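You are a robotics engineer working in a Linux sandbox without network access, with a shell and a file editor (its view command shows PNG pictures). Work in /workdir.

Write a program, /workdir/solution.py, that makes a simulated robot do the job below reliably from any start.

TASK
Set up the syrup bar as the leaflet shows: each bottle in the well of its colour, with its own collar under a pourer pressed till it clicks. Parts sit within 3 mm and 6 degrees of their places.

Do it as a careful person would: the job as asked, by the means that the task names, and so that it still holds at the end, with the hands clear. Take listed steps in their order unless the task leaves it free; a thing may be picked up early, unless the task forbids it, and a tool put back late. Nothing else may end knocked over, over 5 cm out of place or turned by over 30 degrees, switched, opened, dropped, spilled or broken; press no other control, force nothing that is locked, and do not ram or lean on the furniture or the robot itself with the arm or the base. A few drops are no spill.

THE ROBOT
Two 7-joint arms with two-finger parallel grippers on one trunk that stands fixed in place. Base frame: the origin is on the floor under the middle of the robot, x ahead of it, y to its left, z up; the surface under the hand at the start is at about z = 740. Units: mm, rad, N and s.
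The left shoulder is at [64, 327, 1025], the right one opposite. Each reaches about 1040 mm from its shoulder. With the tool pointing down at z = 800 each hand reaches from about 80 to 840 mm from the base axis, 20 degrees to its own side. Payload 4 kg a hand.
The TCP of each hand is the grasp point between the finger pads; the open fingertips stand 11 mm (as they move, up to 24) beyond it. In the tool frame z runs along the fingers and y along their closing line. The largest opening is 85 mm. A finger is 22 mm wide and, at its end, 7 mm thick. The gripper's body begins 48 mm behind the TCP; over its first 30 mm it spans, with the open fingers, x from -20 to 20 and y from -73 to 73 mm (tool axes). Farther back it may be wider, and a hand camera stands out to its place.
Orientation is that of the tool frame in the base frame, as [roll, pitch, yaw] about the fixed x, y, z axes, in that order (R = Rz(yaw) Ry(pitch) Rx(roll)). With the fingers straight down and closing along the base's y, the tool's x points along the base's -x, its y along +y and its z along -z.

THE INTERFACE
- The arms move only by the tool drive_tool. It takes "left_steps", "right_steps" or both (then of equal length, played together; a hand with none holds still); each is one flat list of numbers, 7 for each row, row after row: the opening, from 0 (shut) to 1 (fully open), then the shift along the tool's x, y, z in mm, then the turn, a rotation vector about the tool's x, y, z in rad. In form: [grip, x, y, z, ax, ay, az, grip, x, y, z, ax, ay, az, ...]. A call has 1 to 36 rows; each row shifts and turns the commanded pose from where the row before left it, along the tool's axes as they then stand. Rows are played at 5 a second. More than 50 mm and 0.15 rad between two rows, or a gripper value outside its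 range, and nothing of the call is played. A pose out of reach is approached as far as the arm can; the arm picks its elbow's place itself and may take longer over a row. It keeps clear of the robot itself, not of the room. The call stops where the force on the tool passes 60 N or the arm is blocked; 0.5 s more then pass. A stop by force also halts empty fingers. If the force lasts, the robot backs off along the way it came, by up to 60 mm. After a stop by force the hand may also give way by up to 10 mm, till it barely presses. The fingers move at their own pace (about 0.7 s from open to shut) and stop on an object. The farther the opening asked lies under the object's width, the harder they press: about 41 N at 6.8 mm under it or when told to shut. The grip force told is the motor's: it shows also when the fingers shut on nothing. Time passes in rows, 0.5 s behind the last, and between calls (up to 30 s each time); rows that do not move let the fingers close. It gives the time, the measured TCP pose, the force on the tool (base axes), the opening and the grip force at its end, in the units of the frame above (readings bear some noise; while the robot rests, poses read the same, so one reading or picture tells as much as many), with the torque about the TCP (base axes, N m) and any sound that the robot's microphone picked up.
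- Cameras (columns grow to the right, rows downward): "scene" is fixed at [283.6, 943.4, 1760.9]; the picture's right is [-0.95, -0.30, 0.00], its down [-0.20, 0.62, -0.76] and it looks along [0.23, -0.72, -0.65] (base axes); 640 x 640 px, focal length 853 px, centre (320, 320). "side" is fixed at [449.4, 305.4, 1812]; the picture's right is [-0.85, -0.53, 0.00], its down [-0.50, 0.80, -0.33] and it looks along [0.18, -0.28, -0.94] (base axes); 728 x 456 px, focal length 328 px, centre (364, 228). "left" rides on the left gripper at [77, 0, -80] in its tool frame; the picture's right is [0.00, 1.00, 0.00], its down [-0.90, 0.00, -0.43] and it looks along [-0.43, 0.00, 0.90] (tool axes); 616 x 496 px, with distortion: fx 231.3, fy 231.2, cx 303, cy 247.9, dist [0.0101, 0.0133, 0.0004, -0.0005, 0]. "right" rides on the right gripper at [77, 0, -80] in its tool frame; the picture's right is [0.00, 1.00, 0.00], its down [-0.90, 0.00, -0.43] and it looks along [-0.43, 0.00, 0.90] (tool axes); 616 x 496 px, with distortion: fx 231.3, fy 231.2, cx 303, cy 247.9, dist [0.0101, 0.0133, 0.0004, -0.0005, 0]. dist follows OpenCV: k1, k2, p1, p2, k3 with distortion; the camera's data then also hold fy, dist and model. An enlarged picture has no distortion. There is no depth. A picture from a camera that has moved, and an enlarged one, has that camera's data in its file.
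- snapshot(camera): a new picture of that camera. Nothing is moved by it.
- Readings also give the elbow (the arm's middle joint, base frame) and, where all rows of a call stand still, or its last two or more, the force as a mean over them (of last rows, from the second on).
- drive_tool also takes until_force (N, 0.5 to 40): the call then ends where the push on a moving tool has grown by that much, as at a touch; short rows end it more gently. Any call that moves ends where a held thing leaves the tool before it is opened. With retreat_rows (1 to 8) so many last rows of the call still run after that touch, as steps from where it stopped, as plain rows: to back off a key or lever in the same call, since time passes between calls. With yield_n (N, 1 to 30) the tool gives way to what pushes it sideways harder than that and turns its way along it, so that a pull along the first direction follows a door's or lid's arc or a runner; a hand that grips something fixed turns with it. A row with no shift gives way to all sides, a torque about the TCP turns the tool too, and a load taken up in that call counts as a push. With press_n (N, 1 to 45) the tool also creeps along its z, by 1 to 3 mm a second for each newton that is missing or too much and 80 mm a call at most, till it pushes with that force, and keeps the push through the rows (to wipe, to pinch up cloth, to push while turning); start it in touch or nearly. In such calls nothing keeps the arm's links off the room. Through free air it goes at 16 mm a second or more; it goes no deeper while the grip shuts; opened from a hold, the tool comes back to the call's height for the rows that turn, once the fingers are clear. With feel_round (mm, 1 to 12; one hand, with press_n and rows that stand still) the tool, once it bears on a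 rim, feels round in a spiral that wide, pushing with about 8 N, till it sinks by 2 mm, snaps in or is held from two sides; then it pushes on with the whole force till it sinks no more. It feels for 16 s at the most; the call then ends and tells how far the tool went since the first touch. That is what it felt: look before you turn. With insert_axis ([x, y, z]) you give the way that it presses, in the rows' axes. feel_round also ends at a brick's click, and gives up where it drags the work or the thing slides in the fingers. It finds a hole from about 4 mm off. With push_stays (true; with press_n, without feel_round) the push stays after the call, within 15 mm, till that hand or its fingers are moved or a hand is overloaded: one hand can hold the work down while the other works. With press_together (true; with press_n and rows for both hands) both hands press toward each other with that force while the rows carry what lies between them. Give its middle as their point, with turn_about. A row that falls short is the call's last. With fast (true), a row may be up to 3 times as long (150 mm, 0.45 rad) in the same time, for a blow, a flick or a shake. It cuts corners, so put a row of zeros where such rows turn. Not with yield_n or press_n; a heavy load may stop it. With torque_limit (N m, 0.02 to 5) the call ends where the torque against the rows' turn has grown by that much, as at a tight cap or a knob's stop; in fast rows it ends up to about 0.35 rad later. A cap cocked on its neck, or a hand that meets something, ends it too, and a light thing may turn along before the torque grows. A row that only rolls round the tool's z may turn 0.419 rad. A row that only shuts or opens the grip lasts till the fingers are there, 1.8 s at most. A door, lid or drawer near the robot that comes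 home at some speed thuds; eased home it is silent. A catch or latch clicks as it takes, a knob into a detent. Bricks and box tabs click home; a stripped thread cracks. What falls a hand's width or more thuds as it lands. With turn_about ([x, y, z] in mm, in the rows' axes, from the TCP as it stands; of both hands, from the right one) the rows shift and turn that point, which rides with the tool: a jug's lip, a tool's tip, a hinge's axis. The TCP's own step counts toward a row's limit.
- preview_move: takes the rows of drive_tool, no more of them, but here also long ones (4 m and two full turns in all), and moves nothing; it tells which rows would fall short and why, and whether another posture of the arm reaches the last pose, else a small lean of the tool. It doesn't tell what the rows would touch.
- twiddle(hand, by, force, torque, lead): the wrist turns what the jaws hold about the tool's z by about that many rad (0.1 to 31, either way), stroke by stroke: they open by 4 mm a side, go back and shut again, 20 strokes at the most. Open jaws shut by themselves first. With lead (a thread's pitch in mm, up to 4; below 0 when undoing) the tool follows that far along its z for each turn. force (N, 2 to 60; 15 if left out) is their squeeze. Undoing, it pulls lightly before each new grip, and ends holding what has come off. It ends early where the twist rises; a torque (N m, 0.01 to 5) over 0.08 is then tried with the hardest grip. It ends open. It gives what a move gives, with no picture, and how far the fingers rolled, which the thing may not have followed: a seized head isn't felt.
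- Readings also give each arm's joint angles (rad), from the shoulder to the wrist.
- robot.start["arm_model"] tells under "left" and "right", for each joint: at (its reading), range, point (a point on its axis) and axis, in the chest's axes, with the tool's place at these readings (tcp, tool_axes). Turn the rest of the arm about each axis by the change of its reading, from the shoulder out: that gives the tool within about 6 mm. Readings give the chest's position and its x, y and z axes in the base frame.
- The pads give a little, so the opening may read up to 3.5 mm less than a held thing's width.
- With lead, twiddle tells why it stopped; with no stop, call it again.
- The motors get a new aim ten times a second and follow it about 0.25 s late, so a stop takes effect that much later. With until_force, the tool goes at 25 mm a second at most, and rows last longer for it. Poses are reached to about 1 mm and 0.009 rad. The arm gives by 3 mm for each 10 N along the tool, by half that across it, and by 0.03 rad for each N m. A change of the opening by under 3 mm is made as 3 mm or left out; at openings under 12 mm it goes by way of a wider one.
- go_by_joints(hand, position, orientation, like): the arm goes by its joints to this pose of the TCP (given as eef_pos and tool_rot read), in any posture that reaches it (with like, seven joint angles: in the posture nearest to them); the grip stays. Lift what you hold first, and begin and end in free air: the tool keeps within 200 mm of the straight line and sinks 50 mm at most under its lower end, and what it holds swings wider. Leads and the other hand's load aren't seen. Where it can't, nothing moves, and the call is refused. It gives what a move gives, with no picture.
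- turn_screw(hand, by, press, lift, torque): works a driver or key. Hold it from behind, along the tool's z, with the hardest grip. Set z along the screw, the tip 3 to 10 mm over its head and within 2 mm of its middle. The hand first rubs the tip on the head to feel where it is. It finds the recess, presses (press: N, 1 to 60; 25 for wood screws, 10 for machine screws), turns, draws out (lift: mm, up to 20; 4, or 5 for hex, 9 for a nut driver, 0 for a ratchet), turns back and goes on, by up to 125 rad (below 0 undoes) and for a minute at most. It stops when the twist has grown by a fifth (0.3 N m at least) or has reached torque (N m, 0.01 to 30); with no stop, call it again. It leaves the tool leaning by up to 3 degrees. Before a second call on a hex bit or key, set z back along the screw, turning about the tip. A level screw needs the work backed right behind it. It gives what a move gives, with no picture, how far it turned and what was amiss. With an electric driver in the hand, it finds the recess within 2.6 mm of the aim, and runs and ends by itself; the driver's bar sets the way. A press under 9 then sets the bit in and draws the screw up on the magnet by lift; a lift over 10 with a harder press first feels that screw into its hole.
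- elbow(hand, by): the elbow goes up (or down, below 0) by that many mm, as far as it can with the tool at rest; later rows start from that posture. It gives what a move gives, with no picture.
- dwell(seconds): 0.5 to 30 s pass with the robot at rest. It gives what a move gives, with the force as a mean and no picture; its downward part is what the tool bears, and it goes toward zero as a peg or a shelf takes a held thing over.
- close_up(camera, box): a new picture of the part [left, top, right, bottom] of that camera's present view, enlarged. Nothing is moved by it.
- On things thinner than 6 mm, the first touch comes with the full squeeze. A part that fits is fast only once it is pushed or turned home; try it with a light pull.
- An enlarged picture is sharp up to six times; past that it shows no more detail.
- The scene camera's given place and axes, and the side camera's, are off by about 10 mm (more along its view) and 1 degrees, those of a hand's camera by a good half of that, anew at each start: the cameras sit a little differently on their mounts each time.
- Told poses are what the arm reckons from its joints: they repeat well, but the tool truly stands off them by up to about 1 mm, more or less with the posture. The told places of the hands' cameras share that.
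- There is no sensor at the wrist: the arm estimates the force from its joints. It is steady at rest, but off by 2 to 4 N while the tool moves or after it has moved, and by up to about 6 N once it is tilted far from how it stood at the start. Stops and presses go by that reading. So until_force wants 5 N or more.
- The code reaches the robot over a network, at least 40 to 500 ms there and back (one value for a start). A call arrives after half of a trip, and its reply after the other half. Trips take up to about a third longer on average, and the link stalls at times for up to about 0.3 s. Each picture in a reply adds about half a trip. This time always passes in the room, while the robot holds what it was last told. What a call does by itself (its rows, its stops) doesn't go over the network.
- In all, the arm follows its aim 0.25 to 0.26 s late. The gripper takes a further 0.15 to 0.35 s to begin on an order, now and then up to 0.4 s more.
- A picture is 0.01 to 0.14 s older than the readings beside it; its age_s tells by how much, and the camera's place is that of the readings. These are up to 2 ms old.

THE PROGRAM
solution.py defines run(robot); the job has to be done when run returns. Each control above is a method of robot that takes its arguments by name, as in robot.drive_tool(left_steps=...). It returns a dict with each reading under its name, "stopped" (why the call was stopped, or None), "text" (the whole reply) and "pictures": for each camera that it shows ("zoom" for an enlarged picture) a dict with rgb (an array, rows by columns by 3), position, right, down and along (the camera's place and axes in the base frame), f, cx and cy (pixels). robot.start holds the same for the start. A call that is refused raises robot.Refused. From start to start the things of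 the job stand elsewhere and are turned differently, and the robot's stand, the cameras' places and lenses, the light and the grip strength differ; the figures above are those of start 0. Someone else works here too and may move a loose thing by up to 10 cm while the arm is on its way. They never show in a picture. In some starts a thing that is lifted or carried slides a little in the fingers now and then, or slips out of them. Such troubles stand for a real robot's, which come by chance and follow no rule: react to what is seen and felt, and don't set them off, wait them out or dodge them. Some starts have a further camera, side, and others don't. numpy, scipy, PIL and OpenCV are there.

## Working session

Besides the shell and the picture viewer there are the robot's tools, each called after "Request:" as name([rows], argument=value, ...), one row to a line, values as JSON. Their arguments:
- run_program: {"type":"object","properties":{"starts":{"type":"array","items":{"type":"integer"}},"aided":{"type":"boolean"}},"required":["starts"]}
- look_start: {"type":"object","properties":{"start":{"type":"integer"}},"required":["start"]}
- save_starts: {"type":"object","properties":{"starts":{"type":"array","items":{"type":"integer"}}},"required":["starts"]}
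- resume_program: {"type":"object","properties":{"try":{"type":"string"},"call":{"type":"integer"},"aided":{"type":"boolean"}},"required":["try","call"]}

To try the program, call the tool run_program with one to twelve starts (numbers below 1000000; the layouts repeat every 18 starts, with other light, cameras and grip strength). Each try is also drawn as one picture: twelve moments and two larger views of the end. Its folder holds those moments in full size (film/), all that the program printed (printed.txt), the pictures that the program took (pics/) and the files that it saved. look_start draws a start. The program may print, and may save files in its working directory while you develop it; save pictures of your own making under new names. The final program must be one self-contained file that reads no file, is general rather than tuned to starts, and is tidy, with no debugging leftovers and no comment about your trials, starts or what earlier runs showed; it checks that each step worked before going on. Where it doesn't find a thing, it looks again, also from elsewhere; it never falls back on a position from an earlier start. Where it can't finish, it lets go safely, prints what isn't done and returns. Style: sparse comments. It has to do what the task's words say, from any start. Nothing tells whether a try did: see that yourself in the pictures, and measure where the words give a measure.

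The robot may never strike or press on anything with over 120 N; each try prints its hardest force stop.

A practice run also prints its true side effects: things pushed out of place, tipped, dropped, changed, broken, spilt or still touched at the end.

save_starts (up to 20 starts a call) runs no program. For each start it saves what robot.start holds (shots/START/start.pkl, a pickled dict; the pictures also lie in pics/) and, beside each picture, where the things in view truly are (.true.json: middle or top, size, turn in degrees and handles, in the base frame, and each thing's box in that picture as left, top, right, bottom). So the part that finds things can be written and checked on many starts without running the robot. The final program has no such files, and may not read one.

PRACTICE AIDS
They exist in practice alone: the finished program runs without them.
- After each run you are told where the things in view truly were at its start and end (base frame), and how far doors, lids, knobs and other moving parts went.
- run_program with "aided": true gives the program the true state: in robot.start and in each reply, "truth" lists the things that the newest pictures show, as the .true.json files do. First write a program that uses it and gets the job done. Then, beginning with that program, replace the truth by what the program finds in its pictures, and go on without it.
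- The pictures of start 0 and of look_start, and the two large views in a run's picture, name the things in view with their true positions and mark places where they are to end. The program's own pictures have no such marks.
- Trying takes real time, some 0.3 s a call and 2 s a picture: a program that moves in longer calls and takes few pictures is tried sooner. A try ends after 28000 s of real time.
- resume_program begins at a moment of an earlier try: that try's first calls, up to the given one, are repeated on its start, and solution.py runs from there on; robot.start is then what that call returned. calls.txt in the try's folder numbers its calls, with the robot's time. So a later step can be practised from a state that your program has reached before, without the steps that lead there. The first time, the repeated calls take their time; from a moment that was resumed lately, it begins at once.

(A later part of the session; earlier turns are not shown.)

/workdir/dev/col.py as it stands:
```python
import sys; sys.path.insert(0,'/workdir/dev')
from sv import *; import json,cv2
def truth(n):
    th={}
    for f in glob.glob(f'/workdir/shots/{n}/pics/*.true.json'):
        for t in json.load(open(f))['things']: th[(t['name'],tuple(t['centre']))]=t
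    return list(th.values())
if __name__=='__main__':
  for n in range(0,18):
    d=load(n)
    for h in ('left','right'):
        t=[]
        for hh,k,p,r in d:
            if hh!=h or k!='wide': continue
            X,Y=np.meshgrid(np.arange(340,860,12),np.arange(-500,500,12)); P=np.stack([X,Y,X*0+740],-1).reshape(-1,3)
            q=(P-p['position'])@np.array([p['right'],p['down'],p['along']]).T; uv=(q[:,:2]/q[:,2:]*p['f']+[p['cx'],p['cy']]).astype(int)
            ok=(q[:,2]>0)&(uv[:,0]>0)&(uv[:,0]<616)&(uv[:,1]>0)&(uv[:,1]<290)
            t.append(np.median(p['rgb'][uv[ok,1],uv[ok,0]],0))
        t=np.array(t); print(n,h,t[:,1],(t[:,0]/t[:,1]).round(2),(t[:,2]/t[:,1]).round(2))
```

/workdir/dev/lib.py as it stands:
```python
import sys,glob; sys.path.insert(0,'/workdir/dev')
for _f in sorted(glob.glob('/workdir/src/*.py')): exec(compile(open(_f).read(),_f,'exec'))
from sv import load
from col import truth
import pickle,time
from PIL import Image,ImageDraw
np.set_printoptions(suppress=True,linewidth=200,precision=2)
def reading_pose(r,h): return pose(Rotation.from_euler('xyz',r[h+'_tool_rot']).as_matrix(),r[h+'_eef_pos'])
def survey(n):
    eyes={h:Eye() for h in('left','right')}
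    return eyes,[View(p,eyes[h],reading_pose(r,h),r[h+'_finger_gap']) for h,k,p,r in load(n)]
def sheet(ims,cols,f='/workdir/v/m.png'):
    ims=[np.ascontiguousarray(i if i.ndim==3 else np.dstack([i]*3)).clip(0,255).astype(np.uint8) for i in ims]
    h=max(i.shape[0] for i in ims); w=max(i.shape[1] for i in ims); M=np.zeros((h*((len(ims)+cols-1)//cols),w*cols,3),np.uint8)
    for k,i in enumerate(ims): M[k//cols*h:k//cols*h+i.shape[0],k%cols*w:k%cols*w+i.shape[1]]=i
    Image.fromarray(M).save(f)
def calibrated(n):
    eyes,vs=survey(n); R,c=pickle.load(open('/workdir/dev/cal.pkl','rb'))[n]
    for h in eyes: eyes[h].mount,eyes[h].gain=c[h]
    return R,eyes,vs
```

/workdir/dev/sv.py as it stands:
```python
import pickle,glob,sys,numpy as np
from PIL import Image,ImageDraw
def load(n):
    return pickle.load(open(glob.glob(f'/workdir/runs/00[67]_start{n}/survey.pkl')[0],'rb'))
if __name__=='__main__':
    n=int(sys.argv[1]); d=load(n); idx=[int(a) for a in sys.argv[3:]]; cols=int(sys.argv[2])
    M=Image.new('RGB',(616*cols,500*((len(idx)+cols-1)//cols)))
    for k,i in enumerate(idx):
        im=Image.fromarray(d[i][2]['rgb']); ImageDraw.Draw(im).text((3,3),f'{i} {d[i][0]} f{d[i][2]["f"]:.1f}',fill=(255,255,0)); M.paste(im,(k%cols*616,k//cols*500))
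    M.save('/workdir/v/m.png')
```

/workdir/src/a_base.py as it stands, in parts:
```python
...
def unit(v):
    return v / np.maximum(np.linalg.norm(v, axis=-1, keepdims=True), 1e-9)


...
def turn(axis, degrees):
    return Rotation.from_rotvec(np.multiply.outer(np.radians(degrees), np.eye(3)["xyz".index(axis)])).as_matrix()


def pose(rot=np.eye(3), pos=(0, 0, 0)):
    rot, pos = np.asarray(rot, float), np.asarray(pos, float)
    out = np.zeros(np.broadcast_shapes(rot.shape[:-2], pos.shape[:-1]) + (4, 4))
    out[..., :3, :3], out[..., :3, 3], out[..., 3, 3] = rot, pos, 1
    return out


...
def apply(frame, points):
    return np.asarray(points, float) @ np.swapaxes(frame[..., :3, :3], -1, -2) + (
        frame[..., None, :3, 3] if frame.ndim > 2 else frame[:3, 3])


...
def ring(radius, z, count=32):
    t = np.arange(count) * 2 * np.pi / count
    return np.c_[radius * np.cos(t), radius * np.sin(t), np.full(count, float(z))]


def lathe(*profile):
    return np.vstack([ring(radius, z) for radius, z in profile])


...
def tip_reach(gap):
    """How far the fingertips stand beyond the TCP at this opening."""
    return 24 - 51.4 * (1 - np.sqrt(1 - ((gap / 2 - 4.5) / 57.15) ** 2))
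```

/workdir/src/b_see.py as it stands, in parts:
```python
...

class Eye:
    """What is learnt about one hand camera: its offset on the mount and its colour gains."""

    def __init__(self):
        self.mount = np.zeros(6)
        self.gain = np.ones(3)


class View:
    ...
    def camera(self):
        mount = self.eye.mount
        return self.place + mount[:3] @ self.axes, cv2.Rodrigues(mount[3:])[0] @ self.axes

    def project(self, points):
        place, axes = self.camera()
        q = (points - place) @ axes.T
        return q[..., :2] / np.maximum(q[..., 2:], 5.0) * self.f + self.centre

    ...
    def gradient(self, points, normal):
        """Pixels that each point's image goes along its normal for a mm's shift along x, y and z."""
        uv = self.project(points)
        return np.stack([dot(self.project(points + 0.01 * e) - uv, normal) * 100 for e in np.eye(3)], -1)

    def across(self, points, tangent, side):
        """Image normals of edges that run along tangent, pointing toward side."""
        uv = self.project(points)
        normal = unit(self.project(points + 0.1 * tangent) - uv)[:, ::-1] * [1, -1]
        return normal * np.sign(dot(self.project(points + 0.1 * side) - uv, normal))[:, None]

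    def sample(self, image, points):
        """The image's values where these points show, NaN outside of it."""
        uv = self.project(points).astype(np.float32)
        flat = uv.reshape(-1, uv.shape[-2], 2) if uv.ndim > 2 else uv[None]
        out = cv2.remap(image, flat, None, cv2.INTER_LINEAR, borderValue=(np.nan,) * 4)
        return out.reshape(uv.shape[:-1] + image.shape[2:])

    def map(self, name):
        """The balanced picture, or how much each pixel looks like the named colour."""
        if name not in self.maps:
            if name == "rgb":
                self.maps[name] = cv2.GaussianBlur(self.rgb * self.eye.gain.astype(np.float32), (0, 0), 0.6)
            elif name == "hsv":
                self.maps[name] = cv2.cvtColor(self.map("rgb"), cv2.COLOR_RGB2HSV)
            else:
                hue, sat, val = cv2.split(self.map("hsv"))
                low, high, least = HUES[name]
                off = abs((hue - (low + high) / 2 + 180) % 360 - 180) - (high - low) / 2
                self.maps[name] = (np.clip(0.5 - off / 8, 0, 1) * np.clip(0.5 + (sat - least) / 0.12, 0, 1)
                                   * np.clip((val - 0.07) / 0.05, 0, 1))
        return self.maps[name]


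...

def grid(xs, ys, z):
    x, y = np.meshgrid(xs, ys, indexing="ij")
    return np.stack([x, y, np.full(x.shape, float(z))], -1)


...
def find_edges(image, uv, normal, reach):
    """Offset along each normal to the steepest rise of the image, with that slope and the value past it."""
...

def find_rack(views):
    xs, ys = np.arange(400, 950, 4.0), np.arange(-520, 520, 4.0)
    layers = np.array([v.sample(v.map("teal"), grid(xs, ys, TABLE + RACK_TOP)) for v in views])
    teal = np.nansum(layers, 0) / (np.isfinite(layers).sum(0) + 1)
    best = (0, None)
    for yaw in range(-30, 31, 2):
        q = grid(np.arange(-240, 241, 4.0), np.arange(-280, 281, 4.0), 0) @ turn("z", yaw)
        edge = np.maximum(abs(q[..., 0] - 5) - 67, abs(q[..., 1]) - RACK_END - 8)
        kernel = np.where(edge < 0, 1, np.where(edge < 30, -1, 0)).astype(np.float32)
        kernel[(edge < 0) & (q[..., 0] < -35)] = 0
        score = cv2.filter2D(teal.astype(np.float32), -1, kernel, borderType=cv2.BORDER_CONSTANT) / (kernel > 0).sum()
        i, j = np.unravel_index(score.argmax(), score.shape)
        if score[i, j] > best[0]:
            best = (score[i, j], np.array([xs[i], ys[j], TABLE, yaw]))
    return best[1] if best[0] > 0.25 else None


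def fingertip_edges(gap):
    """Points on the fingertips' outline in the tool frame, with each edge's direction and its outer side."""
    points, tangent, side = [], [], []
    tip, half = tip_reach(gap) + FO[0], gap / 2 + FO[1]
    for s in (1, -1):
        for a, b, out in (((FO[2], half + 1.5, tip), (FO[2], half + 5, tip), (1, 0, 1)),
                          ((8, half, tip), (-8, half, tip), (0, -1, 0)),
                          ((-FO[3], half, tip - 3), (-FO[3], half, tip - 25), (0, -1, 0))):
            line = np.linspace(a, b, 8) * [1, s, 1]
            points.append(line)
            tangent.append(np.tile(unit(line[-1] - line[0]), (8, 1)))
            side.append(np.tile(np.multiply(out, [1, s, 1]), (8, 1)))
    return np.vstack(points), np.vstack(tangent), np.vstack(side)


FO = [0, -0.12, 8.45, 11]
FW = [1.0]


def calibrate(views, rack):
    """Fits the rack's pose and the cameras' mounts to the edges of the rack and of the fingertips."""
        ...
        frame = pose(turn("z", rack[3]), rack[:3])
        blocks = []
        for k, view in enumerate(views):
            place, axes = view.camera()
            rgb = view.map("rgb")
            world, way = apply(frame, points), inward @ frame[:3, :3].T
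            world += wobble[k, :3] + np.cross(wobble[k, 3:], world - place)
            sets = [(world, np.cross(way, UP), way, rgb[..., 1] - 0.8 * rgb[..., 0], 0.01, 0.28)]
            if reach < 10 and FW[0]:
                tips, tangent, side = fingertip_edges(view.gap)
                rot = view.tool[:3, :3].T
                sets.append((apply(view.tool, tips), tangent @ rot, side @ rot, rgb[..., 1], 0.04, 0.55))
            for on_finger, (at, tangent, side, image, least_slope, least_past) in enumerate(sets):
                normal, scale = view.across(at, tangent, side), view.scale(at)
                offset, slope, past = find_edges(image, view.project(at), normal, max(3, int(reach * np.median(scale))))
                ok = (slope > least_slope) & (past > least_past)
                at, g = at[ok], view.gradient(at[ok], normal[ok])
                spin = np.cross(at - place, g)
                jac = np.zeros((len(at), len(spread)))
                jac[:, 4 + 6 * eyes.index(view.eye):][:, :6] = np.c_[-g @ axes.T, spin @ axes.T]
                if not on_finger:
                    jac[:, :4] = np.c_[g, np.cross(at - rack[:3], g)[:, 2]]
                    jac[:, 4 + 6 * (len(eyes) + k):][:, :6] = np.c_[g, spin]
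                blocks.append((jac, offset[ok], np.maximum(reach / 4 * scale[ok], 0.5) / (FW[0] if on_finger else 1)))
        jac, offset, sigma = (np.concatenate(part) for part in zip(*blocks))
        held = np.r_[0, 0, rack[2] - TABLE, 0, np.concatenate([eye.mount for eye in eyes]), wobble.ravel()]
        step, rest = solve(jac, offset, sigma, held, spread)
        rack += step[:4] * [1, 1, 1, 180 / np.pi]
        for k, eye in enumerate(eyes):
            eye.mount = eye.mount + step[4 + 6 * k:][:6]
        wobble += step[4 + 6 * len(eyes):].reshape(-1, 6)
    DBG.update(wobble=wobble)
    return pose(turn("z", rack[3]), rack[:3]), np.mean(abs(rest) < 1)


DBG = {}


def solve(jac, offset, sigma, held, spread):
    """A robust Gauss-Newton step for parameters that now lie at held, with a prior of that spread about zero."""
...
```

View /workdir/v/m.png

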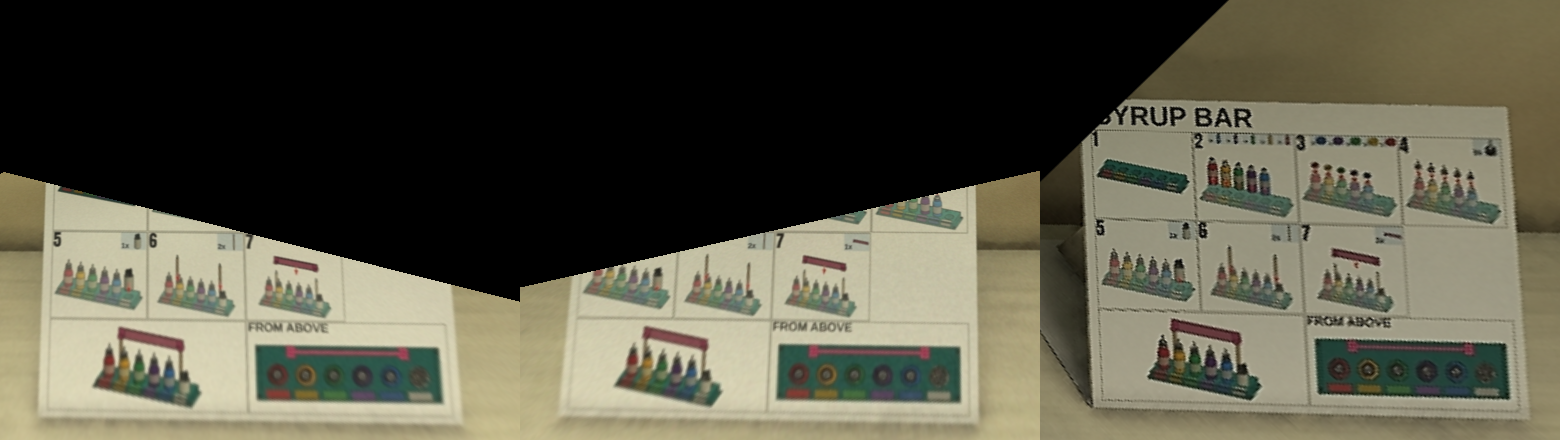

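```bash
cd /workdir/dev; python3 - <<'E'
from lib import *
from collections import defaultdict
S=defaultdict(list); crops=defaultdict(list)
for n in range(18):
    R,eyes,vs=calibrated(n)
    for t in truth(n):
        c=np.array([*t['centre'][:2],740.]); k=t['name'].split()[-1]; F=pose(turn('z',t['yaw']),c)
        P={'bottle':np.vstack([ring(18,108,8),ring(10,20,4)]),'collar':ring(15.3,12,12),'cup':ring(12,45,8),'post':np.array([[0,0,z] for z in range(50,180,20)]),'sign':np.array([[x,0,z] for x in(-130,-110,110,130) for z in(20,40)]),'pourer':np.array([[-15,y,16] for y in(-8,0,8)])}[k]
        for v in vs:
            W=apply(F,P); uv=v.project(W)
            if v.f>250 or (uv[:,1]>290).any(): continue
            h=v.sample(v.map('hsv'),W)
            if np.isfinite(h).all():
                S[t['name']].append(h)
                if k in('cup','post'):
                    u=v.project(c+[0,0,80 if k=='cup' else 130]).astype(int)
                    if 50<u[0]<566 and 50<u[1]<450: crops[k].append(cv2.resize(v.map('rgb')[u[1]-50:u[1]+50,u[0]-50:u[0]+50]*170,None,fx=1.5,fy=1.5))
    for v in vs:
        for nm,P in(('rack',apply(R,[[45,y,35] for y in(-100,-50,0,50,100)])),('table',np.array([[330,y,740] for y in(-300,-100,100,300)]))):
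            h=v.sample(v.map('hsv'),P); S[nm].append(h[np.isfinite(h[:,0])&(v.project(P)[:,1]<290)])
for k in sorted(S):
    h=np.vstack(S[k]); m=np.median(h[:,0]); m=0 if 'red' in k else m; hh=(h[:,0]-m+180)%360-180+m; q=[5,15,50,85,95]
    print(f'{k:20s}',len(h),np.percentile(hh,q).round(),np.percentile(h[:,1],q),np.percentile(h[:,2],q))
sheet(crops['cup'][::2][:36]+crops['post'][::3][:24],12)
E
```

```text
black pourer         702 [38. 42. 49. 59. 68.] [0.05 0.07 0.1  0.18 0.24] [0.21 0.25 0.34 0.47 0.54]
blue collar          1356 [216. 217. 218. 220. 220.] [0.26 0.33 0.42 0.52 0.57] [0.75 0.84 0.97 1.06 1.1 ]
blue syrup bottle    588 [ 47.  55. 208. 210. 212.] [0.09 0.17 0.56 0.7  0.74] [0.61 0.7  0.88 1.1  1.22]
green collar         1224 [ 97. 104. 110. 114. 116.] [0.32 0.35 0.41 0.48 0.51] [0.78 0.84 0.97 1.05 1.09]
green syrup bottle   372 [ 48.  72. 122. 133. 135.] [0.14 0.21 0.5  0.64 0.67] [0.53 0.59 0.75 0.97 1.22]
pink sign            304 [340. 340. 342. 345. 348.] [0.52 0.55 0.6  0.63 0.64] [0.7  0.8  0.99 1.26 1.32]
purple collar        1308 [272. 274. 277. 282. 292.] [0.23 0.27 0.35 0.44 0.47] [0.7  0.75 0.85 0.96 1.02]
purple syrup bottle  744 [263. 276. 285. 412. 429.] [0.08 0.14 0.38 0.55 0.59] [0.38 0.44 0.59 0.88 1.04]
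rack                 1338 [166. 167. 169. 170. 170.] [0.43 0.49 0.54 0.59 0.61] [0.69 0.72 0.79 0.86 0.9 ]
red collar           1296 [ 3.  3.  5.  8. 12.] [0.46 0.51 0.6  0.69 0.72] [0.91 0.99 1.1  1.23 1.29]
red syrup bottle     648 [-6. -2.  5. 45. 49.] [0.16 0.26 0.69 0.77 0.8 ] [0.65 0.72 0.87 1.05 1.19]
sign post            322 [34. 35. 36. 38. 38.] [0.48 0.51 0.55 0.58 0.61] [0.63 0.69 0.89 1.02 1.06]
table                325 [46. 47. 48. 49. 50.] [0.22 0.22 0.23 0.25 0.26] [1.03 1.09 1.18 1.27 1.34]
white straw cup      840 [ 21.  44.  50.  66. 136.] [0.11 0.14 0.19 0.3  0.37] [0.31 0.42 0.82 1.01 1.09]
yellow collar        1536 [46. 46. 47. 49. 53.] [0.5  0.56 0.66 0.73 0.76] [1.05 1.14 1.29 1.41 1.48]
yellow syrup bottle  876 [39. 40. 43. 50. 65.] [0.13 0.22 0.8  0.89 0.93] [0.73 0.82 0.99 1.22 1.31]
```

View /workdir/v/m.png

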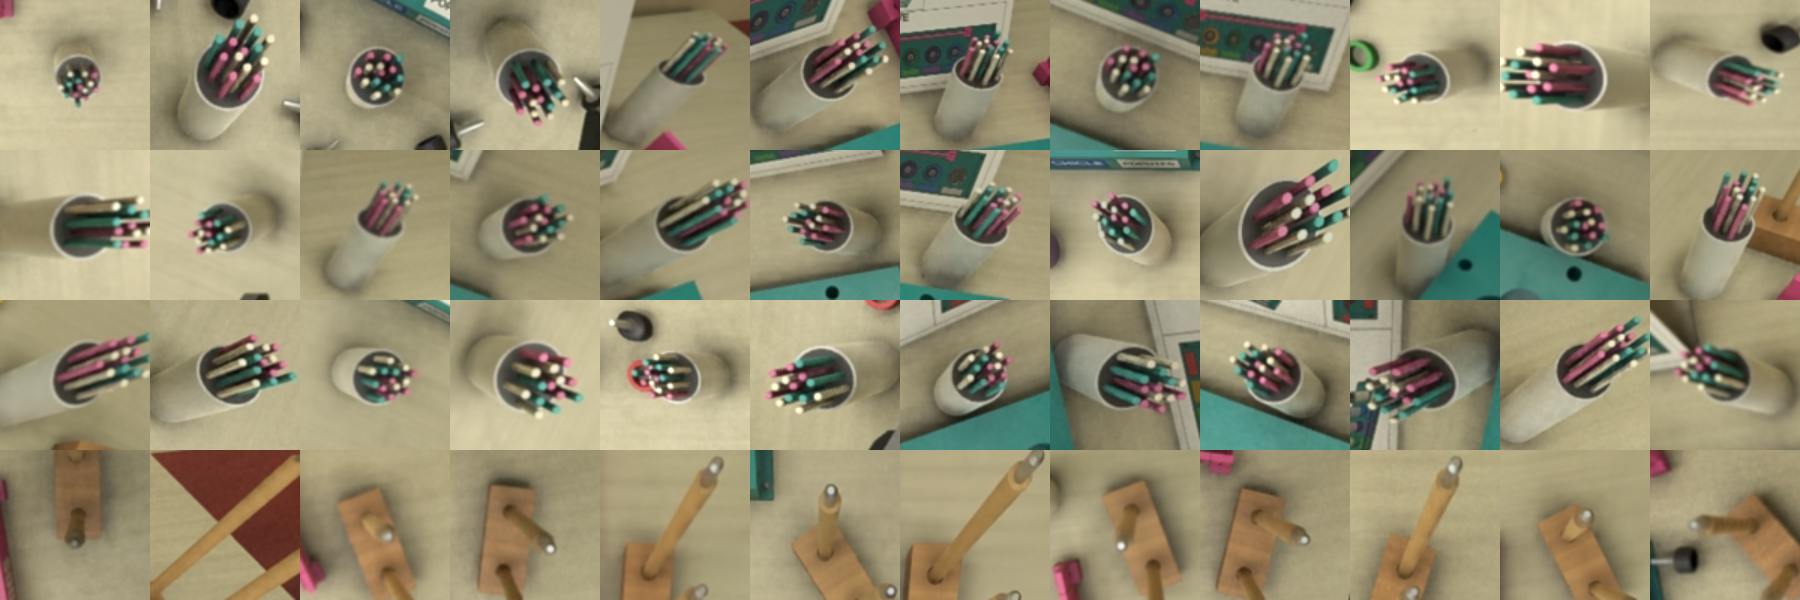

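```bash
cd /workdir; python3 - <<'E'
s=open('src/b_see.py').read()
i=s.index('    def map(self, name):'); j=s.index('def grid(')
s=s[:i]+'''    def cover(self, hulls, margin):
        """The pixels that these convex bodies cover, each widened by the margin in mm."""
        mask = np.zeros(self.rgb.shape[:2], np.uint8)
        place, axes = self.camera()
        for points in hulls:
            if ((points - place) @ axes[2]).max() > 10:
                hull = cv2.convexHull(self.project(points).clip(-2e4, 2e4).astype(np.int32))
                cv2.fillConvexPoly(mask, hull, 1)
                cv2.polylines(mask, [hull], True, 1, int(2 * margin * np.median(self.scale(points)) + 1))
        return mask > 0

    def map(self, name):
        """The balanced picture, a mask, or how much each pixel looks like the named stuff."""
        if name not in self.maps:
            self.maps[name] = self.make_map(name)
        return self.maps[name]

    def make_map(self, name):
        if name == "rgb":
            return cv2.GaussianBlur(self.rgb * self.eye.gain.astype(np.float32), (0, 0), 0.6)
        if name == "hsv":
            return cv2.cvtColor(self.map("rgb"), cv2.COLOR_RGB2HSV)
        if name == "hand":
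            return self.cover([apply(self.tool, hull) for hull in finger_hulls(self.gap)], 1.2)
        hue, sat, val = cv2.split(self.map("hsv"))
        if name == "dark":
            return ramp(val, 0.62, 0.42) * ramp(sat, 0.45, 0.3)
        if name == "steel":
            return ramp(sat, 0.19, 0.11)
        if name == "straws":
            pink, teal = (cv2.GaussianBlur(self.map(n), (0, 0), self.f / 60) for n in ("pink", "teal"))
            return ramp(np.minimum(pink, teal), 0.0, 0.12)
        low, high, least = HUES[name]
        if name in ("yellow", "wood"):
            hue = hue + 10 * ramp(sat, 0.66, 0.78)
        off = abs((hue - (low + high) / 2 + 180) % 360 - 180) - (high - low) / 2
        return ramp(off, 2.5, -2.5) * ramp(sat, least - 0.06, least + 0.06) * ramp(val, 0.1, 0.2)


def ramp(value, zero, one):
    return np.clip((value - zero) / (one - zero), 0, 1)


def finger_hulls(gap):
    """Convex bodies in the tool frame that make up the fingers and the palm."""
    half, tip = gap / 2, tip_reach(gap)
    hulls = [box((-24, 24), (-40, 40), (-47, -70))]
    for side in (1, -1):
        hulls += [hull * [1, side, 1] for hull in (
            np.vstack([box((-11, 8.5), (half, half + 7.5), (tip,)), box((-11, 11), (half, half + 7.5), (tip - 38,))]),
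            box((-8, 8), (half + 5, half + 13.5), (tip - 6, tip - 40)),
            np.vstack([box((-14, 14), (half + 3, half + 17), (tip - 30,)),
                       box((-14, 14), (half, half + 31), (tip - 41, tip - 55))]),
            np.vstack([box((-20, 20), (half - 1, half + 14), (tip - 37,)), box((-20, 20), (4, 22), (-62,))]),
            np.vstack([box((-14, 14), (half + 10, half + 31), (tip - 41,)), box((-14, 14), (45, 70), (-75,))]))]
    return hulls


'''+s[j:]
s=s.replace('''class Eye:''','''# Hue range in degrees and least saturation, once the table's colour is balanced.
HUES = {"red": (-8, 18, 0.36), "yellow": (41, 66, 0.45), "green": (88, 148, 0.25), "purple": (250, 310, 0.18),
        "blue": (196, 235, 0.2), "teal": (153, 192, 0.3), "pink": (318, 352, 0.33), "wood": (18, 40, 0.4)}


class Eye:''')
s=s.replace('''FO = [0, -0.12, 8.45, 11]
FW = [1.0]


''','').replace("tip_reach(gap) + FO[0], gap / 2 + FO[1]","tip_reach(gap), gap / 2 - 0.12").replace("FO[2]","8.45").replace("-FO[3]","-11").replace(" and FW[0]","").replace(" / (FW[0] if on_finger else 1)","").replace("    DBG.update(wobble=wobble)\n","").replace("DBG = {}\n\n\n","")
i=s.index('def find_rack'); j=s.index('def fingertip_edges')
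s=s[:i]+s[j:]
open('src/b_see.py','w').write(s)
E
cat > src/c_parts.py <<'E'
# Weights on red, green and blue that rise from the table (or from white) into each stuff.
CONTRAST = {"red": (0.75, -0.55, -0.3), "yellow": (0.42, 0.25, -0.87), "green": (-0.62, 0.77, -0.15),
            "purple": (0.05, -0.66, 0.76), "blue": (-0.6, 0.0, 0.79), "pink": (0.66, -0.75, 0.07),
            "wood": (0.7, -0.17, -0.7), "dark": (-0.15, -0.15, -0.1), "steel": (-0.9, -0.6, 1.9)}
LYING = turn("y", 90)


def marks(stuff, weight, points):
    return [(stuff, weight / len(points), point) for point in np.asarray(points, float)]


def flat(xs, ys, z):
    return box(xs, ys, (z,))


class Rest:
    """A way for a thing to rest on the table, with the marks that it then shows around its origin."""

    def __init__(self, marks, rot=np.eye(3), height=0.0, yaws=(0,)):
        self.marks, self.frame, self.yaws = marks, pose(rot, (0, 0, height)), yaws


class Part:
    """A loose thing. Its frame has the origin under its middle and z up, as it stands in the finished bar."""

    def __init__(self, kind, colour=None):
        self.kind, self.colour = kind, colour
        self.name = f"{colour} {kind}" if colour else kind
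        self.frame, self.placed, self.circles = None, False, []
        around = range(0, 360, 10)
        if kind == "bottle":
            self.pieces = [(colour, lathe((23.5, 0), (25, 2), (25, 100), (23.5, 108), (20, 116), (16, 122))),
                           (None, lathe((12, 122), (12, 148)))]
            self.circles = [(colour, 8.9, 148.0)]
            self.solids = [(25, 0, 122), (12, 122, 148)]
            self.rests = [
                Rest(marks(colour, 0.4, ring(10, 20, 4)) + marks(colour, 0.6, ring(16, 104, 8))
                     + marks(colour, -0.4, ring(42, 112, 8))),
                Rest(marks(colour, 1, flat((8, 20, 90, 102, 112), (-13, 0, 13), 28))
                     + marks(colour, -0.5, flat((10, 60, 110), (-40, 40), 24))
                     + marks(colour, -0.4, flat((-20, 136), (0,), 24)), LYING, 25, around)]
        elif kind == "collar":
            self.pieces = [(colour, lathe((17.5, 0), (18, 0.6), (18, 11.4), (17.5, 12)))]
            self.solids = [(18, 0, 12)]
            self.rests = [
                Rest(marks(colour, 1, ring(15.3, 8, 12)) + marks(colour, -0.8, ring(26, 8, 12))
                     + marks(colour, -0.2, ring(2, 8, 2))),
                Rest(marks(colour, 1, flat((3, 9), (-13, -5, 5, 13), 20))
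                     + marks(colour, -0.9, flat((-10, 22), (-10, 0, 10), 20)), LYING, 18, range(0, 180, 10))]
        elif kind == "pourer":
            self.pieces = [("dark", lathe((15.3, 0), (15.8, 0.6), (15.8, 16.5), (13.5, 19.5))),
                           ("steel", lathe((4.5, 23), (2.6, 48)))]
            self.solids = [(16, 0, 20), (5, 20, 48)]
            self.rests = [
                Rest(marks("dark", 0.75, flat((3, 9, 15), (-11, 0, 11), 16))
                     + marks("steel", 0.4, flat((29, 34, 39, 44), (0,), 16))
                     + marks("dark", -0.3, flat((-11, 30), (-11, 11), 16))
                     + marks("dark", -0.3, flat((3, 15), (-24, 24), 16))
                     + marks("steel", -0.3, flat((34, 44), (-10, 10), 16)), LYING, 16, around),
                Rest(marks("dark", 0.75, ring(12, 12, 10)) + marks("steel", 0.3, box((0,), (0,), (32, 44)))
                     + marks("dark", -0.7, ring(24, 12, 10)))]
        elif kind == "cup":
            self.pieces = [(None, lathe((25, 0), (25, 88))), (None, lathe((18, 88), (19, 120)))]
            self.circles = [("dark", 22.5, 88.0)]
            self.solids = [(25, 0, 88), (20, 88, 120)]
            self.rests = [
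                Rest(marks("straws", 0.8, ring(8, 104, 6)) + marks("dark", 0.5, ring(19, 88, 10))
                     + marks("dark", -0.3, ring(30, 88, 10)) + marks("straws", -0.3, ring(45, 104, 8))),
                Rest(marks("straws", 0.7, flat((98, 110), (-8, 8), 28))
                     + marks("steel", 0.4, flat((10, 40, 70), (-12, 12), 28))
                     + marks("steel", -0.4, flat((10, 40, 70), (-38, 38), 28))
                     + marks("straws", -0.3, flat((40, 160), (0,), 28)), LYING, 25, around)]
        elif kind == "post":
            self.pieces = [("wood", lathe((7, 1), (7, 192))), ("steel", lathe((4, 192), (4, 203), (2, 208)))]
            self.solids = [(7, 0, 192), (4, 192, 208)]
            self.rests = [
                Rest(marks("wood", 0.9, box((0,), (0,), (48, 80, 112, 144, 176)))
                     + marks("steel", 0.2, [(0, 0, 200)]) + marks("wood", -0.5, ring(18, 144, 8))),
                Rest(marks("wood", 0.9, flat(range(6, 190, 20), (0,), 8)) + marks("steel", 0.2, [(200, 0, 8)])
                     + marks("wood", -0.5, flat((20, 100, 180), (-16, 16), 8))
                     + marks("wood", -0.3, flat((-12, 206), (0,), 8)), LYING, 7, range(0, 360, 3))]
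        elif kind == "sign":
            self.pieces = [("pink", box((-156, 156), (-4, 4), (0, 50)))] + [
                ("pink", box((132 * s, 156 * s), (-14, 14), (0, 16))) for s in (1, -1)]
            self.solids = []
            ends = (-148, -130, -110, 110, 130, 148)
            self.rests = [
                Rest(marks("pink", 1, box(ends, (0,), (12, 44))) + marks("pink", -0.5, flat(ends, (-20, 20), 52))
                     + marks("pink", -0.4, flat((-172, 172), (0,), 28)), yaws=range(0, 180, 2))]
        self.rest = self.rests[0]

    def hulls(self, frame=None):
        return [apply(self.frame if frame is None else frame, points) for _, points in self.pieces]


RACK_REST = Rest(marks("teal", 1, flat((-30, 34, 64), range(-216, 217, 72), RACK_TOP))
                 + marks("teal", -0.5, flat((-90, 100), range(-200, 201, 80), RACK_TOP))
                 + marks("teal", -0.5, flat((-30, 50), (-260, 260), RACK_TOP)), yaws=range(-30, 31, 2))
LEAFLET_LEAN = pose(turn("y", 29))
LEAFLET_REST = Rest(
    marks("teal", 1, apply(LEAFLET_LEAN, box((0,), (-14, -26, -172, -184), (58, 68))))
    + marks("teal", 0.5, apply(LEAFLET_LEAN, box((0,), (-43, -71, -100, -128, -156), (36, 54))))
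    + marks("teal", -0.5, apply(LEAFLET_LEAN, box((0,), (-20, -100, -180), (6, 86))))
    + marks("teal", -0.3, apply(LEAFLET_LEAN, box((0,), (8, -202), (30, 60))))
    + marks("steel", 0.3, apply(LEAFLET_LEAN, box((0,), (20, 185, -175), (95, 130)))), yaws=range(-24, 25, 3))


def search(views, rest, region, step, table, hidden=(), count=1):
    """The likeliest frames of a thing that rests so within the region, each with its score."""
    pad = int(max(np.linalg.norm(point[:2]) for _, _, point in rest.marks) / step) + 1
    nx, ny = int((region[1] - region[0]) / step) + 1, int((region[3] - region[2]) / step) + 1
    xs, ys = region[0] + step * np.arange(-pad, nx + pad), region[2] + step * np.arange(-pad, ny + pad)
    masks = [view.map("hand") | view.cover(hidden, 1.5) for view in views]
    layers = {}
    for stuff, z in {(stuff, round(point[2])) for stuff, _, point in rest.marks}:
        seen = np.array([view.sample(np.where(mask, np.float32("nan"), view.map(stuff)), grid(xs, ys, table + z))
                         for view, mask in zip(views, masks)])
        layers[stuff, z] = (np.nansum(seen, 0) / (np.isfinite(seen).sum(0) + 0.1 * (len(views) - 1) + 1e-6)
                            ).astype(np.float32)
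    best, best_yaw = np.full((nx, ny), -9.0), np.zeros((nx, ny))
    for yaw in rest.yaws:
        score, rot = np.zeros((nx, ny), np.float32), turn("z", yaw)
        for stuff, weight, point in rest.marks:
            i, j = np.round((rot @ point)[:2] / step).astype(int) + pad
            score += weight * layers[stuff, round(point[2])][i:i + nx, j:j + ny]
        best_yaw[score > best] = yaw
        best = np.maximum(best, score)
    found = []
    for _ in range(count):
        i, j = np.unravel_index(cv2.blur(best, (3, 3)).argmax(), best.shape)
        found.append((pose(turn("z", best_yaw[i, j]), (xs[i + pad], ys[j + pad], table)) @ rest.frame, best[i, j]))
        cv2.circle(best, (int(j), int(i)), int(28 / step), -9.0, -1)
    return found


def outline(view, part, frame):
    """Points on the edges that the part shows in this view, with normals into the stuff and its name."""
    hulls = part.hulls(frame)
    edges = []
    for k, ((stuff, _), world) in enumerate(zip(part.pieces, hulls)):
        if stuff is None:
            continue
        uv = view.project(world)
        order = cv2.convexHull(uv.astype(np.float32), returnPoints=False).ravel()
        order = np.r_[order, order[0]]
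        sides = np.diff(uv[order], axis=0)
        length = np.r_[0, np.cumsum(np.linalg.norm(np.diff(world[order], axis=0), axis=1) + 1e-6)]
        at = np.linspace(0, length[-1], int(np.clip(length[-1] / 2, 24, 120)), endpoint=False) + 0.5
        points = np.stack([np.interp(at, length, world[order, d]) for d in range(3)], -1)
        normal = unit(sides[np.searchsorted(length, at) - 1])[:, ::-1] * [1, -1]
        normal *= np.sign(dot(uv.mean(0) - view.project(points), normal))[:, None]
        edges.append((points, normal, stuff, view.cover(hulls[:k] + hulls[k + 1:], 1.5)))
    for stuff, radius, z in part.circles:
        if dot(view.camera()[0] - apply(frame, [0, 0, z]), frame[:3, 2]) > 20:
            points, out = apply(frame, ring(radius, z, 60)), ring(1, 0, 60) @ frame[:3, :3].T
            above = [hull for hull, (_, own) in zip(hulls, part.pieces) if own[:, 2].min() >= z]
            edges.append((points, view.across(points, np.cross(out, frame[:3, 2]), -out), stuff, view.cover(above, 0)))
    shown = []
    for points, normal, stuff, covered in edges:
        free = view.sample((~(covered | view.map("hand"))).astype(np.float32), points) > 0.99
        if free.any():
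            shown.append((points[free], normal[free], stuff))
    return shown


def fit(views, part, frame, twists, reaches=(5, 3, 1.5, 1)):
    """Moves the frame along the twists till the part's edges lie on the pictures' edges.

    Each twist is a shift and a turn about the frame's origin, as large as one may expect. Returns the
    frame and the share of the part's outline that the pictures bear out.
    """
    twists, held, share = np.asarray(twists, float), np.zeros(len(twists)), 0.0
    for reach in reaches:
        blocks, total = [], 0
        for view in views:
            for points, normal, stuff in outline(view, part, frame):
                scale = view.scale(points)
                offset, slope, _ = find_edges(view.map("rgb") @ np.float32(CONTRAST[stuff]), view.project(points),
                                              normal, int(reach * np.median(scale) + 1.5))
                ok = slope > 0.005
                g = view.gradient(points, normal)
                jac = np.c_[g, np.cross(points - frame[:3, 3], g)] @ twists.T
                blocks.append((jac[ok], offset[ok], np.maximum(reach / 4 * scale[ok], 0.5),
                               np.maximum(0.7 * scale[ok], 1.0)))
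                total += len(points)
        if total < 12:
            return frame, 0.0
        jac, offset, sigma, near = (np.concatenate(column) for column in zip(*blocks))
        step, rest = solve(jac, offset, sigma, held, np.ones(len(twists)))
        held += step
        move = step @ twists
        frame = pose(cv2.Rodrigues(move[3:])[0] @ frame[:3, :3], frame[:3, 3] + move[:3])
        share = (abs(rest) < near).sum() / total
    return frame, share


def table_twists(rest):
    return [(6, 0, 0, 0, 0, 0), (0, 6, 0, 0, 0, 0)] + [(0, 0, 0, 0, 0, 0.15)] * (len(rest.yaws) > 1)
E
cat > dev/t2.py <<'E'
from lib import *
res={}
for n in map(int,sys.argv[1:]):
    t0=time.time(); R,eyes,vs=calibrated(n); T=R[2,3]; W=[v for v in vs if v.f<250]; W=W[:5]+W[7:12]; tr=truth(n)
    rk=search(W,RACK_REST,(500,850,-400,400),4,T)[0]; lf=search(W,LEAFLET_REST,(700,1050,-450,450),4,T,[apply(R,box((-62,72),(-237,237),(0,35)))],2)
    print(n,'rack',rk[0][:2,3],round(rk[1],2),'leaf',lf[0][0][:2,3],round(np.degrees(np.arctan2(lf[0][0][1,0],lf[0][0][0,0]))),[round(l[1],2) for l in lf])
    L=lf[0][0]; hid=[apply(R,box((-62,72),(-237,237),(0,35))),apply(L@LEAFLET_LEAN,box((0,),(-215,215),(0,330)))]; parts=[]; line=''
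    for kind,cols,cnt in(('bottle',FLAVOURS,1),('sign',[None],1),('cup',[None],1),('post',[None],2),('collar',FLAVOURS,1),('pourer',[None],5)):
        low=kind in('collar','pourer')
        for c in cols:
            p=Part(kind,c); h=hid+[x for q in parts if q.kind not in('collar','pourer') for x in q.hulls()] if low else []
            f=search(W,p.rest,BENCH,3,T,h,cnt+1)
            for F,s in f[:cnt]:
                p=Part(kind,c); G,sh=fit(W,p,F,table_twists(p.rest)); p.frame=G; parts.append(p)
                mid=apply(G,[0,0,24 if kind=='pourer' else 0])[:2]
                tt=[t for t in tr if t['name'].endswith(kind) and (not c or t['name'].startswith(c))]
                e=min([mid-t['centre'][:2] for t in tt],key=np.linalg.norm) if tt else np.array([99,99])
                if kind=='pourer' and np.linalg.norm(e)>30: e=np.array([0,0])
                line+=f"{(c or '')[:1]}{kind[:3]} {s:.2f}/{f[-1][1]:.2f} q{sh:.2f} e{np.linalg.norm(e):.1f}{'!!!' if np.linalg.norm(e)>2 else ''}; "
    print('   ',line,round(time.time()-t0,1)); pickle.dump((R,L,[(p.kind,p.colour,p.frame) for p in parts]),open(f'/workdir/dev/found{n}.pkl','wb'))
E
cd dev; python3 t2.py 0 3 12 15
```

```text
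0 rack [680. -52.] 0.85 leaf [896. -34.] -3 [np.float64(1.17), np.float64(0.57)]
    rbot 0.61/0.34 q0.54 e0.7; ybot 0.57/0.36 q0.49 e0.7; gbot 0.53/0.28 q0.50 e0.6; pbot 0.47/0.22 q0.36 e1.5; bbot 0.59/0.31 q0.41 e1.0; sig 0.65/0.33 q0.81 e0.6; cup 0.31/0.34 q0.22 e582.8!!!; pos 0.53/0.32 q0.31 e9.4!!!; pos 0.43/0.32 q0.24 e20.2!!!; rcol 0.87/0.11 q0.82 e0.3; ycol 0.81/0.12 q0.92 e0.4; gcol 0.89/0.15 q0.75 e0.3; pcol 0.85/0.14 q0.69 e0.9; bcol 0.84/0.13 q0.65 e0.7; pou 0.67/0.39 q0.76 e0.0; pou 0.70/0.39 q0.74 e0.0; pou 0.69/0.39 q0.72 e0.0; pou 0.62/0.39 q0.75 e0.7; pou 0.58/0.39 q0.72 e0.5;  3.8
3 rack [ 680. -148.] 0.87 leaf [ 812. -210.] 9 [np.float64(0.97), np.float64(0.67)]
    rbot 0.60/0.45 q0.57 e0.6; ybot 0.54/0.32 q0.66 e0.8; gbot 0.55/0.22 q0.51 e1.0; pbot 0.44/0.20 q0.22 e3.0!!!; bbot 0.64/0.28 q0.58 e1.9; sig 0.69/0.36 q0.87 e0.7; cup 0.63/0.23 q0.68 e0.6; pos 0.46/0.41 q0.43 e0.3; pos 0.46/0.41 q0.33 e0.5; rcol 0.87/0.26 q0.74 e1.0; ycol 0.89/0.12 q0.94 e0.2; gcol 0.82/0.13 q0.68 e0.8; pcol 0.85/0.12 q0.63 e0.3; bcol 0.89/0.13 q0.65 e0.7; pou 0.66/0.36 q0.67 e0.6; pou 0.58/0.36 q0.75 e1.1; pou 0.69/0.36 q0.73 e0.0; pou 0.67/0.36 q0.72 e0.0; pou 0.55/0.36 q0.65 e0.0;  3.1
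12 rack [680. -48.] 0.88 leaf [888. -34.] -3 [np.float64(1.28), np.float64(0.64)]
    rbot 0.54/0.34 q0.70 e0.3; ybot 0.54/0.33 q0.64 e0.3; gbot 0.60/0.34 q0.69 e1.5; pbot 0.58/0.32 q0.52 e2.5!!!; bbot 0.61/0.32 q0.57 e1.5; sig 0.70/0.46 q0.82 e0.8; cup 0.45/0.36 q0.48 e1.1; pos 0.53/0.39 q0.38 e0.3; pos 0.40/0.39 q0.18 e0.3; rcol 0.83/0.11 q0.80 e0.3; ycol 0.85/0.13 q0.83 e0.3; gcol 0.89/0.14 q0.79 e0.7; pcol 0.84/0.11 q0.68 e0.8; bcol 0.86/0.13 q0.60 e0.7; pou 0.88/0.43 q0.80 e0.5; pou 0.74/0.43 q0.82 e0.0; pou 0.74/0.43 q0.74 e0.0; pou 0.63/0.43 q0.70 e0.0; pou 0.53/0.43 q0.68 e0.7;  3.2
15 rack [680. -52.] 0.88 leaf [880.  38.] -3 [np.float64(1.29), np.float64(0.69)]
    rbot 0.56/0.34 q0.71 e0.4; ybot 0.58/0.31 q0.46 e0.9; gbot 0.60/0.38 q0.71 e0.2; pbot 0.51/0.21 q0.39 e1.6; bbot 0.56/0.25 q0.51 e0.2; sig 0.67/0.33 q0.83 e0.7; cup 0.46/0.34 q0.66 e2.0!!!; pos 0.62/0.36 q0.56 e0.6; pos 0.41/0.36 q0.15 e16.7!!!; rcol 0.84/0.11 q0.68 e0.6; ycol 0.89/0.14 q0.92 e0.2; gcol 0.87/0.12 q0.78 e0.7; pcol 0.87/0.14 q0.68 e0.9; bcol 0.87/0.12 q0.71 e1.0; pou 0.78/0.38 q0.78 e0.6; pou 0.87/0.38 q0.83 e1.1; pou 0.68/0.38 q0.84 e0.0; pou 0.75/0.38 q0.76 e0.0; pou 0.64/0.38 q0.67 e0.0;  3.4
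```

```bash
cd /workdir/dev; cat >> lib.py <<'E'
import json
def runview(run,num,eye,gap=85):
    f=glob.glob(f'/workdir/runs/{run:03d}_*/pics/{num:03d}_*.png')[0]; d=json.load(open(f[:-4]+'.json')); d['rgb']=np.array(Image.open(f).convert('RGB'))
    ax=Rotation.from_matrix([d['right'],d['down'],d['along']]).as_matrix(); Rt=ax.T@CAMERA_AXES
    return View(d,eye,pose(Rt,np.array(d['position'])-Rt@CAMERA_AT),gap)
def overlay(v,items,k=1,hand=True):
    im=cv2.resize((v.map('rgb')*170).clip(0,255).astype(np.uint8),None,fx=k,fy=k,interpolation=cv2.INTER_CUBIC)
    if hand:
        cs,_=cv2.findContours(v.map('hand').astype(np.uint8),cv2.RETR_LIST,cv2.CHAIN_APPROX_NONE); cv2.drawContours(im,[c*k for c in cs],-1,(255,128,0),1)
    for p,F in items:
        for pts,nn,st in outline(v,p,F):
            for u in (v.project(pts)+.5)*k-.5: cv2.circle(im,tuple(np.round(u*16).astype(int).tolist()),14,(0,255,255) if st!='steel' else (255,0,255),-1,cv2.LINE_AA,4)
    return im
E
python3 - <<'E'
from lib import *
R,eyes,vs=calibrated(0); _,L,f=pickle.load(open('found0.pkl','rb'))
tr=truth(0); it=[(Part(k,c),F) for k,c,F in f if k not in('cup','post')]
it+=[(Part(t['name'].split()[-1]),pose(pos=[*t['centre'][:2],740])) for t in tr if t['name'].split()[-1] in('cup','post')]
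sheet([overlay(vs[i],it) for i in(10,11,13,14,5,2)],3)
E
ls ../runs/004_start0/pics/*zoom.png ../runs/005_start0/pics/*zoom.png | sed 's/.*runs.//; s/_start0.pics//' | tr '\n' ' '
```

```text
004/010_zoom.png 004/016_zoom.png 004/021_zoom.png 004/028_zoom.png 004/034_zoom.png 004/041_zoom.png 004/047_zoom.png 004/053_zoom.png 004/059_zoom.png 004/060_zoom.png 004/065_zoom.png 004/066_zoom.png 004/070_zoom.png 004/071_zoom.png 004/076_zoom.png 004/077_zoom.png 004/082_zoom.png 004/083_zoom.png 004/088_zoom.png 004/089_zoom.png 004/092_zoom.png 004/094_zoom.png 004/097_zoom.png 004/100_zoom.png 004/104_zoom.png 004/107_zoom.png ls: cannot access '../runs/005_start0/pics/*zoom.png': No such file or directory
```

View /workdir/v/m.png

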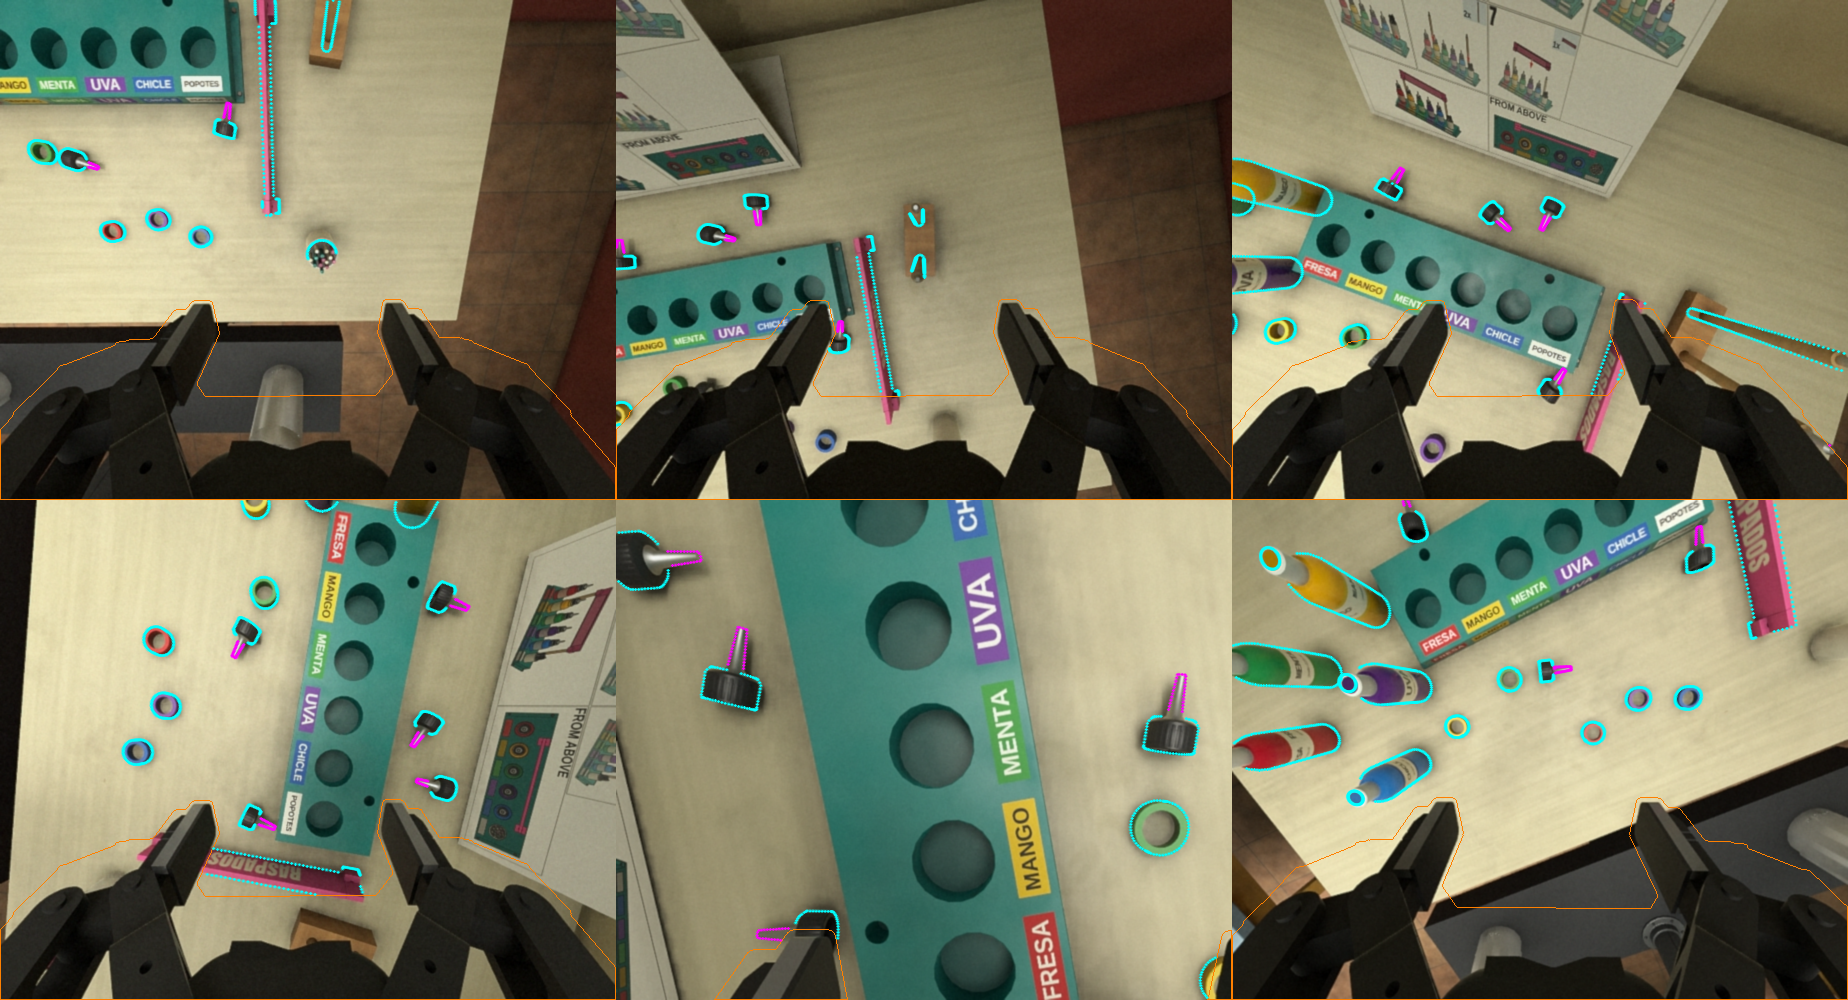

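```bash
cd /workdir/dev; python3 - <<'E'
from lib import *
R,eyes,vs=calibrated(0); _,L,f=pickle.load(open('found0.pkl','rb'))
tr=truth(0); it=[(Part(k,c),F) for k,c,F in f if k not in('cup','post')]
it+=[(Part(t['name'].split()[-1]),pose(pos=[*t['centre'][:2],740])) for t in tr if t['name'].split()[-1] in('cup','post')]
ims=[]
for n in(65,66,70,71,76,77,82,83,88,89,92,94,97,100,104,107):
    v=runview(4,n,eyes['right']); items=[]
    for p,F in it:
        u=v.project(apply(F,[0,0,p.pieces[-1][1][:,2].max()]))
        if p.kind=='sign' or (abs(u-v.size/2)<v.size/2).all():
            G,q=fit([v],p,F,table_twists(p.rest))
            if q>0: items.append((p,G)); print(n,p.name,(G-F)[:2,3],round(q,2),end=' | ')
    ims.append(cv2.resize(overlay(v,items),None,fx=.75,fy=.75,interpolation=cv2.INTER_AREA))
sheet(ims,4)
E
```

```text
65 sign [ 1.6  -0.13] 0.94 | 65 post [ 0.6  -0.54] 0.45 | 65 post [0.21 1.07] 0.47 | 66 sign [ 1.91 -0.51] 0.78 | 66 post [ 0.58 -0.1 ] 0.5 | 70 sign [0.45 2.4 ] 0.93 | 76 pourer [0.75 1.14] 0.59 | 77 green collar [0.29 0.31] 0.93 | 82 purple bottle [-2.16 -0.12] 0.57 | 83 purple bottle [-2.56 -0.59] 0.92 | 88 sign [ -4.12 -11.2 ] 0.92 | 88 cup [ 0.09 -5.43] 0.32 | 88 post [ 3.47 -1.54] 0.04 | 88 post [1.46 0.46] 0.01 | 89 cup [-0.98 -1.73] 0.17 | 92 sign [ -4.22 -11.57] 0.93 | 92 cup [-0.22 -4.18] 0.31 | 92 post [ 2.32 -2.03] 0.02 | 92 post [1.97 0.61] 0.02 | 94 cup [ 2.26 -1.94] 0.15 | 97 cup [ 2.19 -2.46] 0.2 | 100 cup [ 1.4  -1.93] 0.1 | 104 cup [ 2.02 -3.43] 0.2 | 107 cup [ 2.12 -2.15] 0.22 | 
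```

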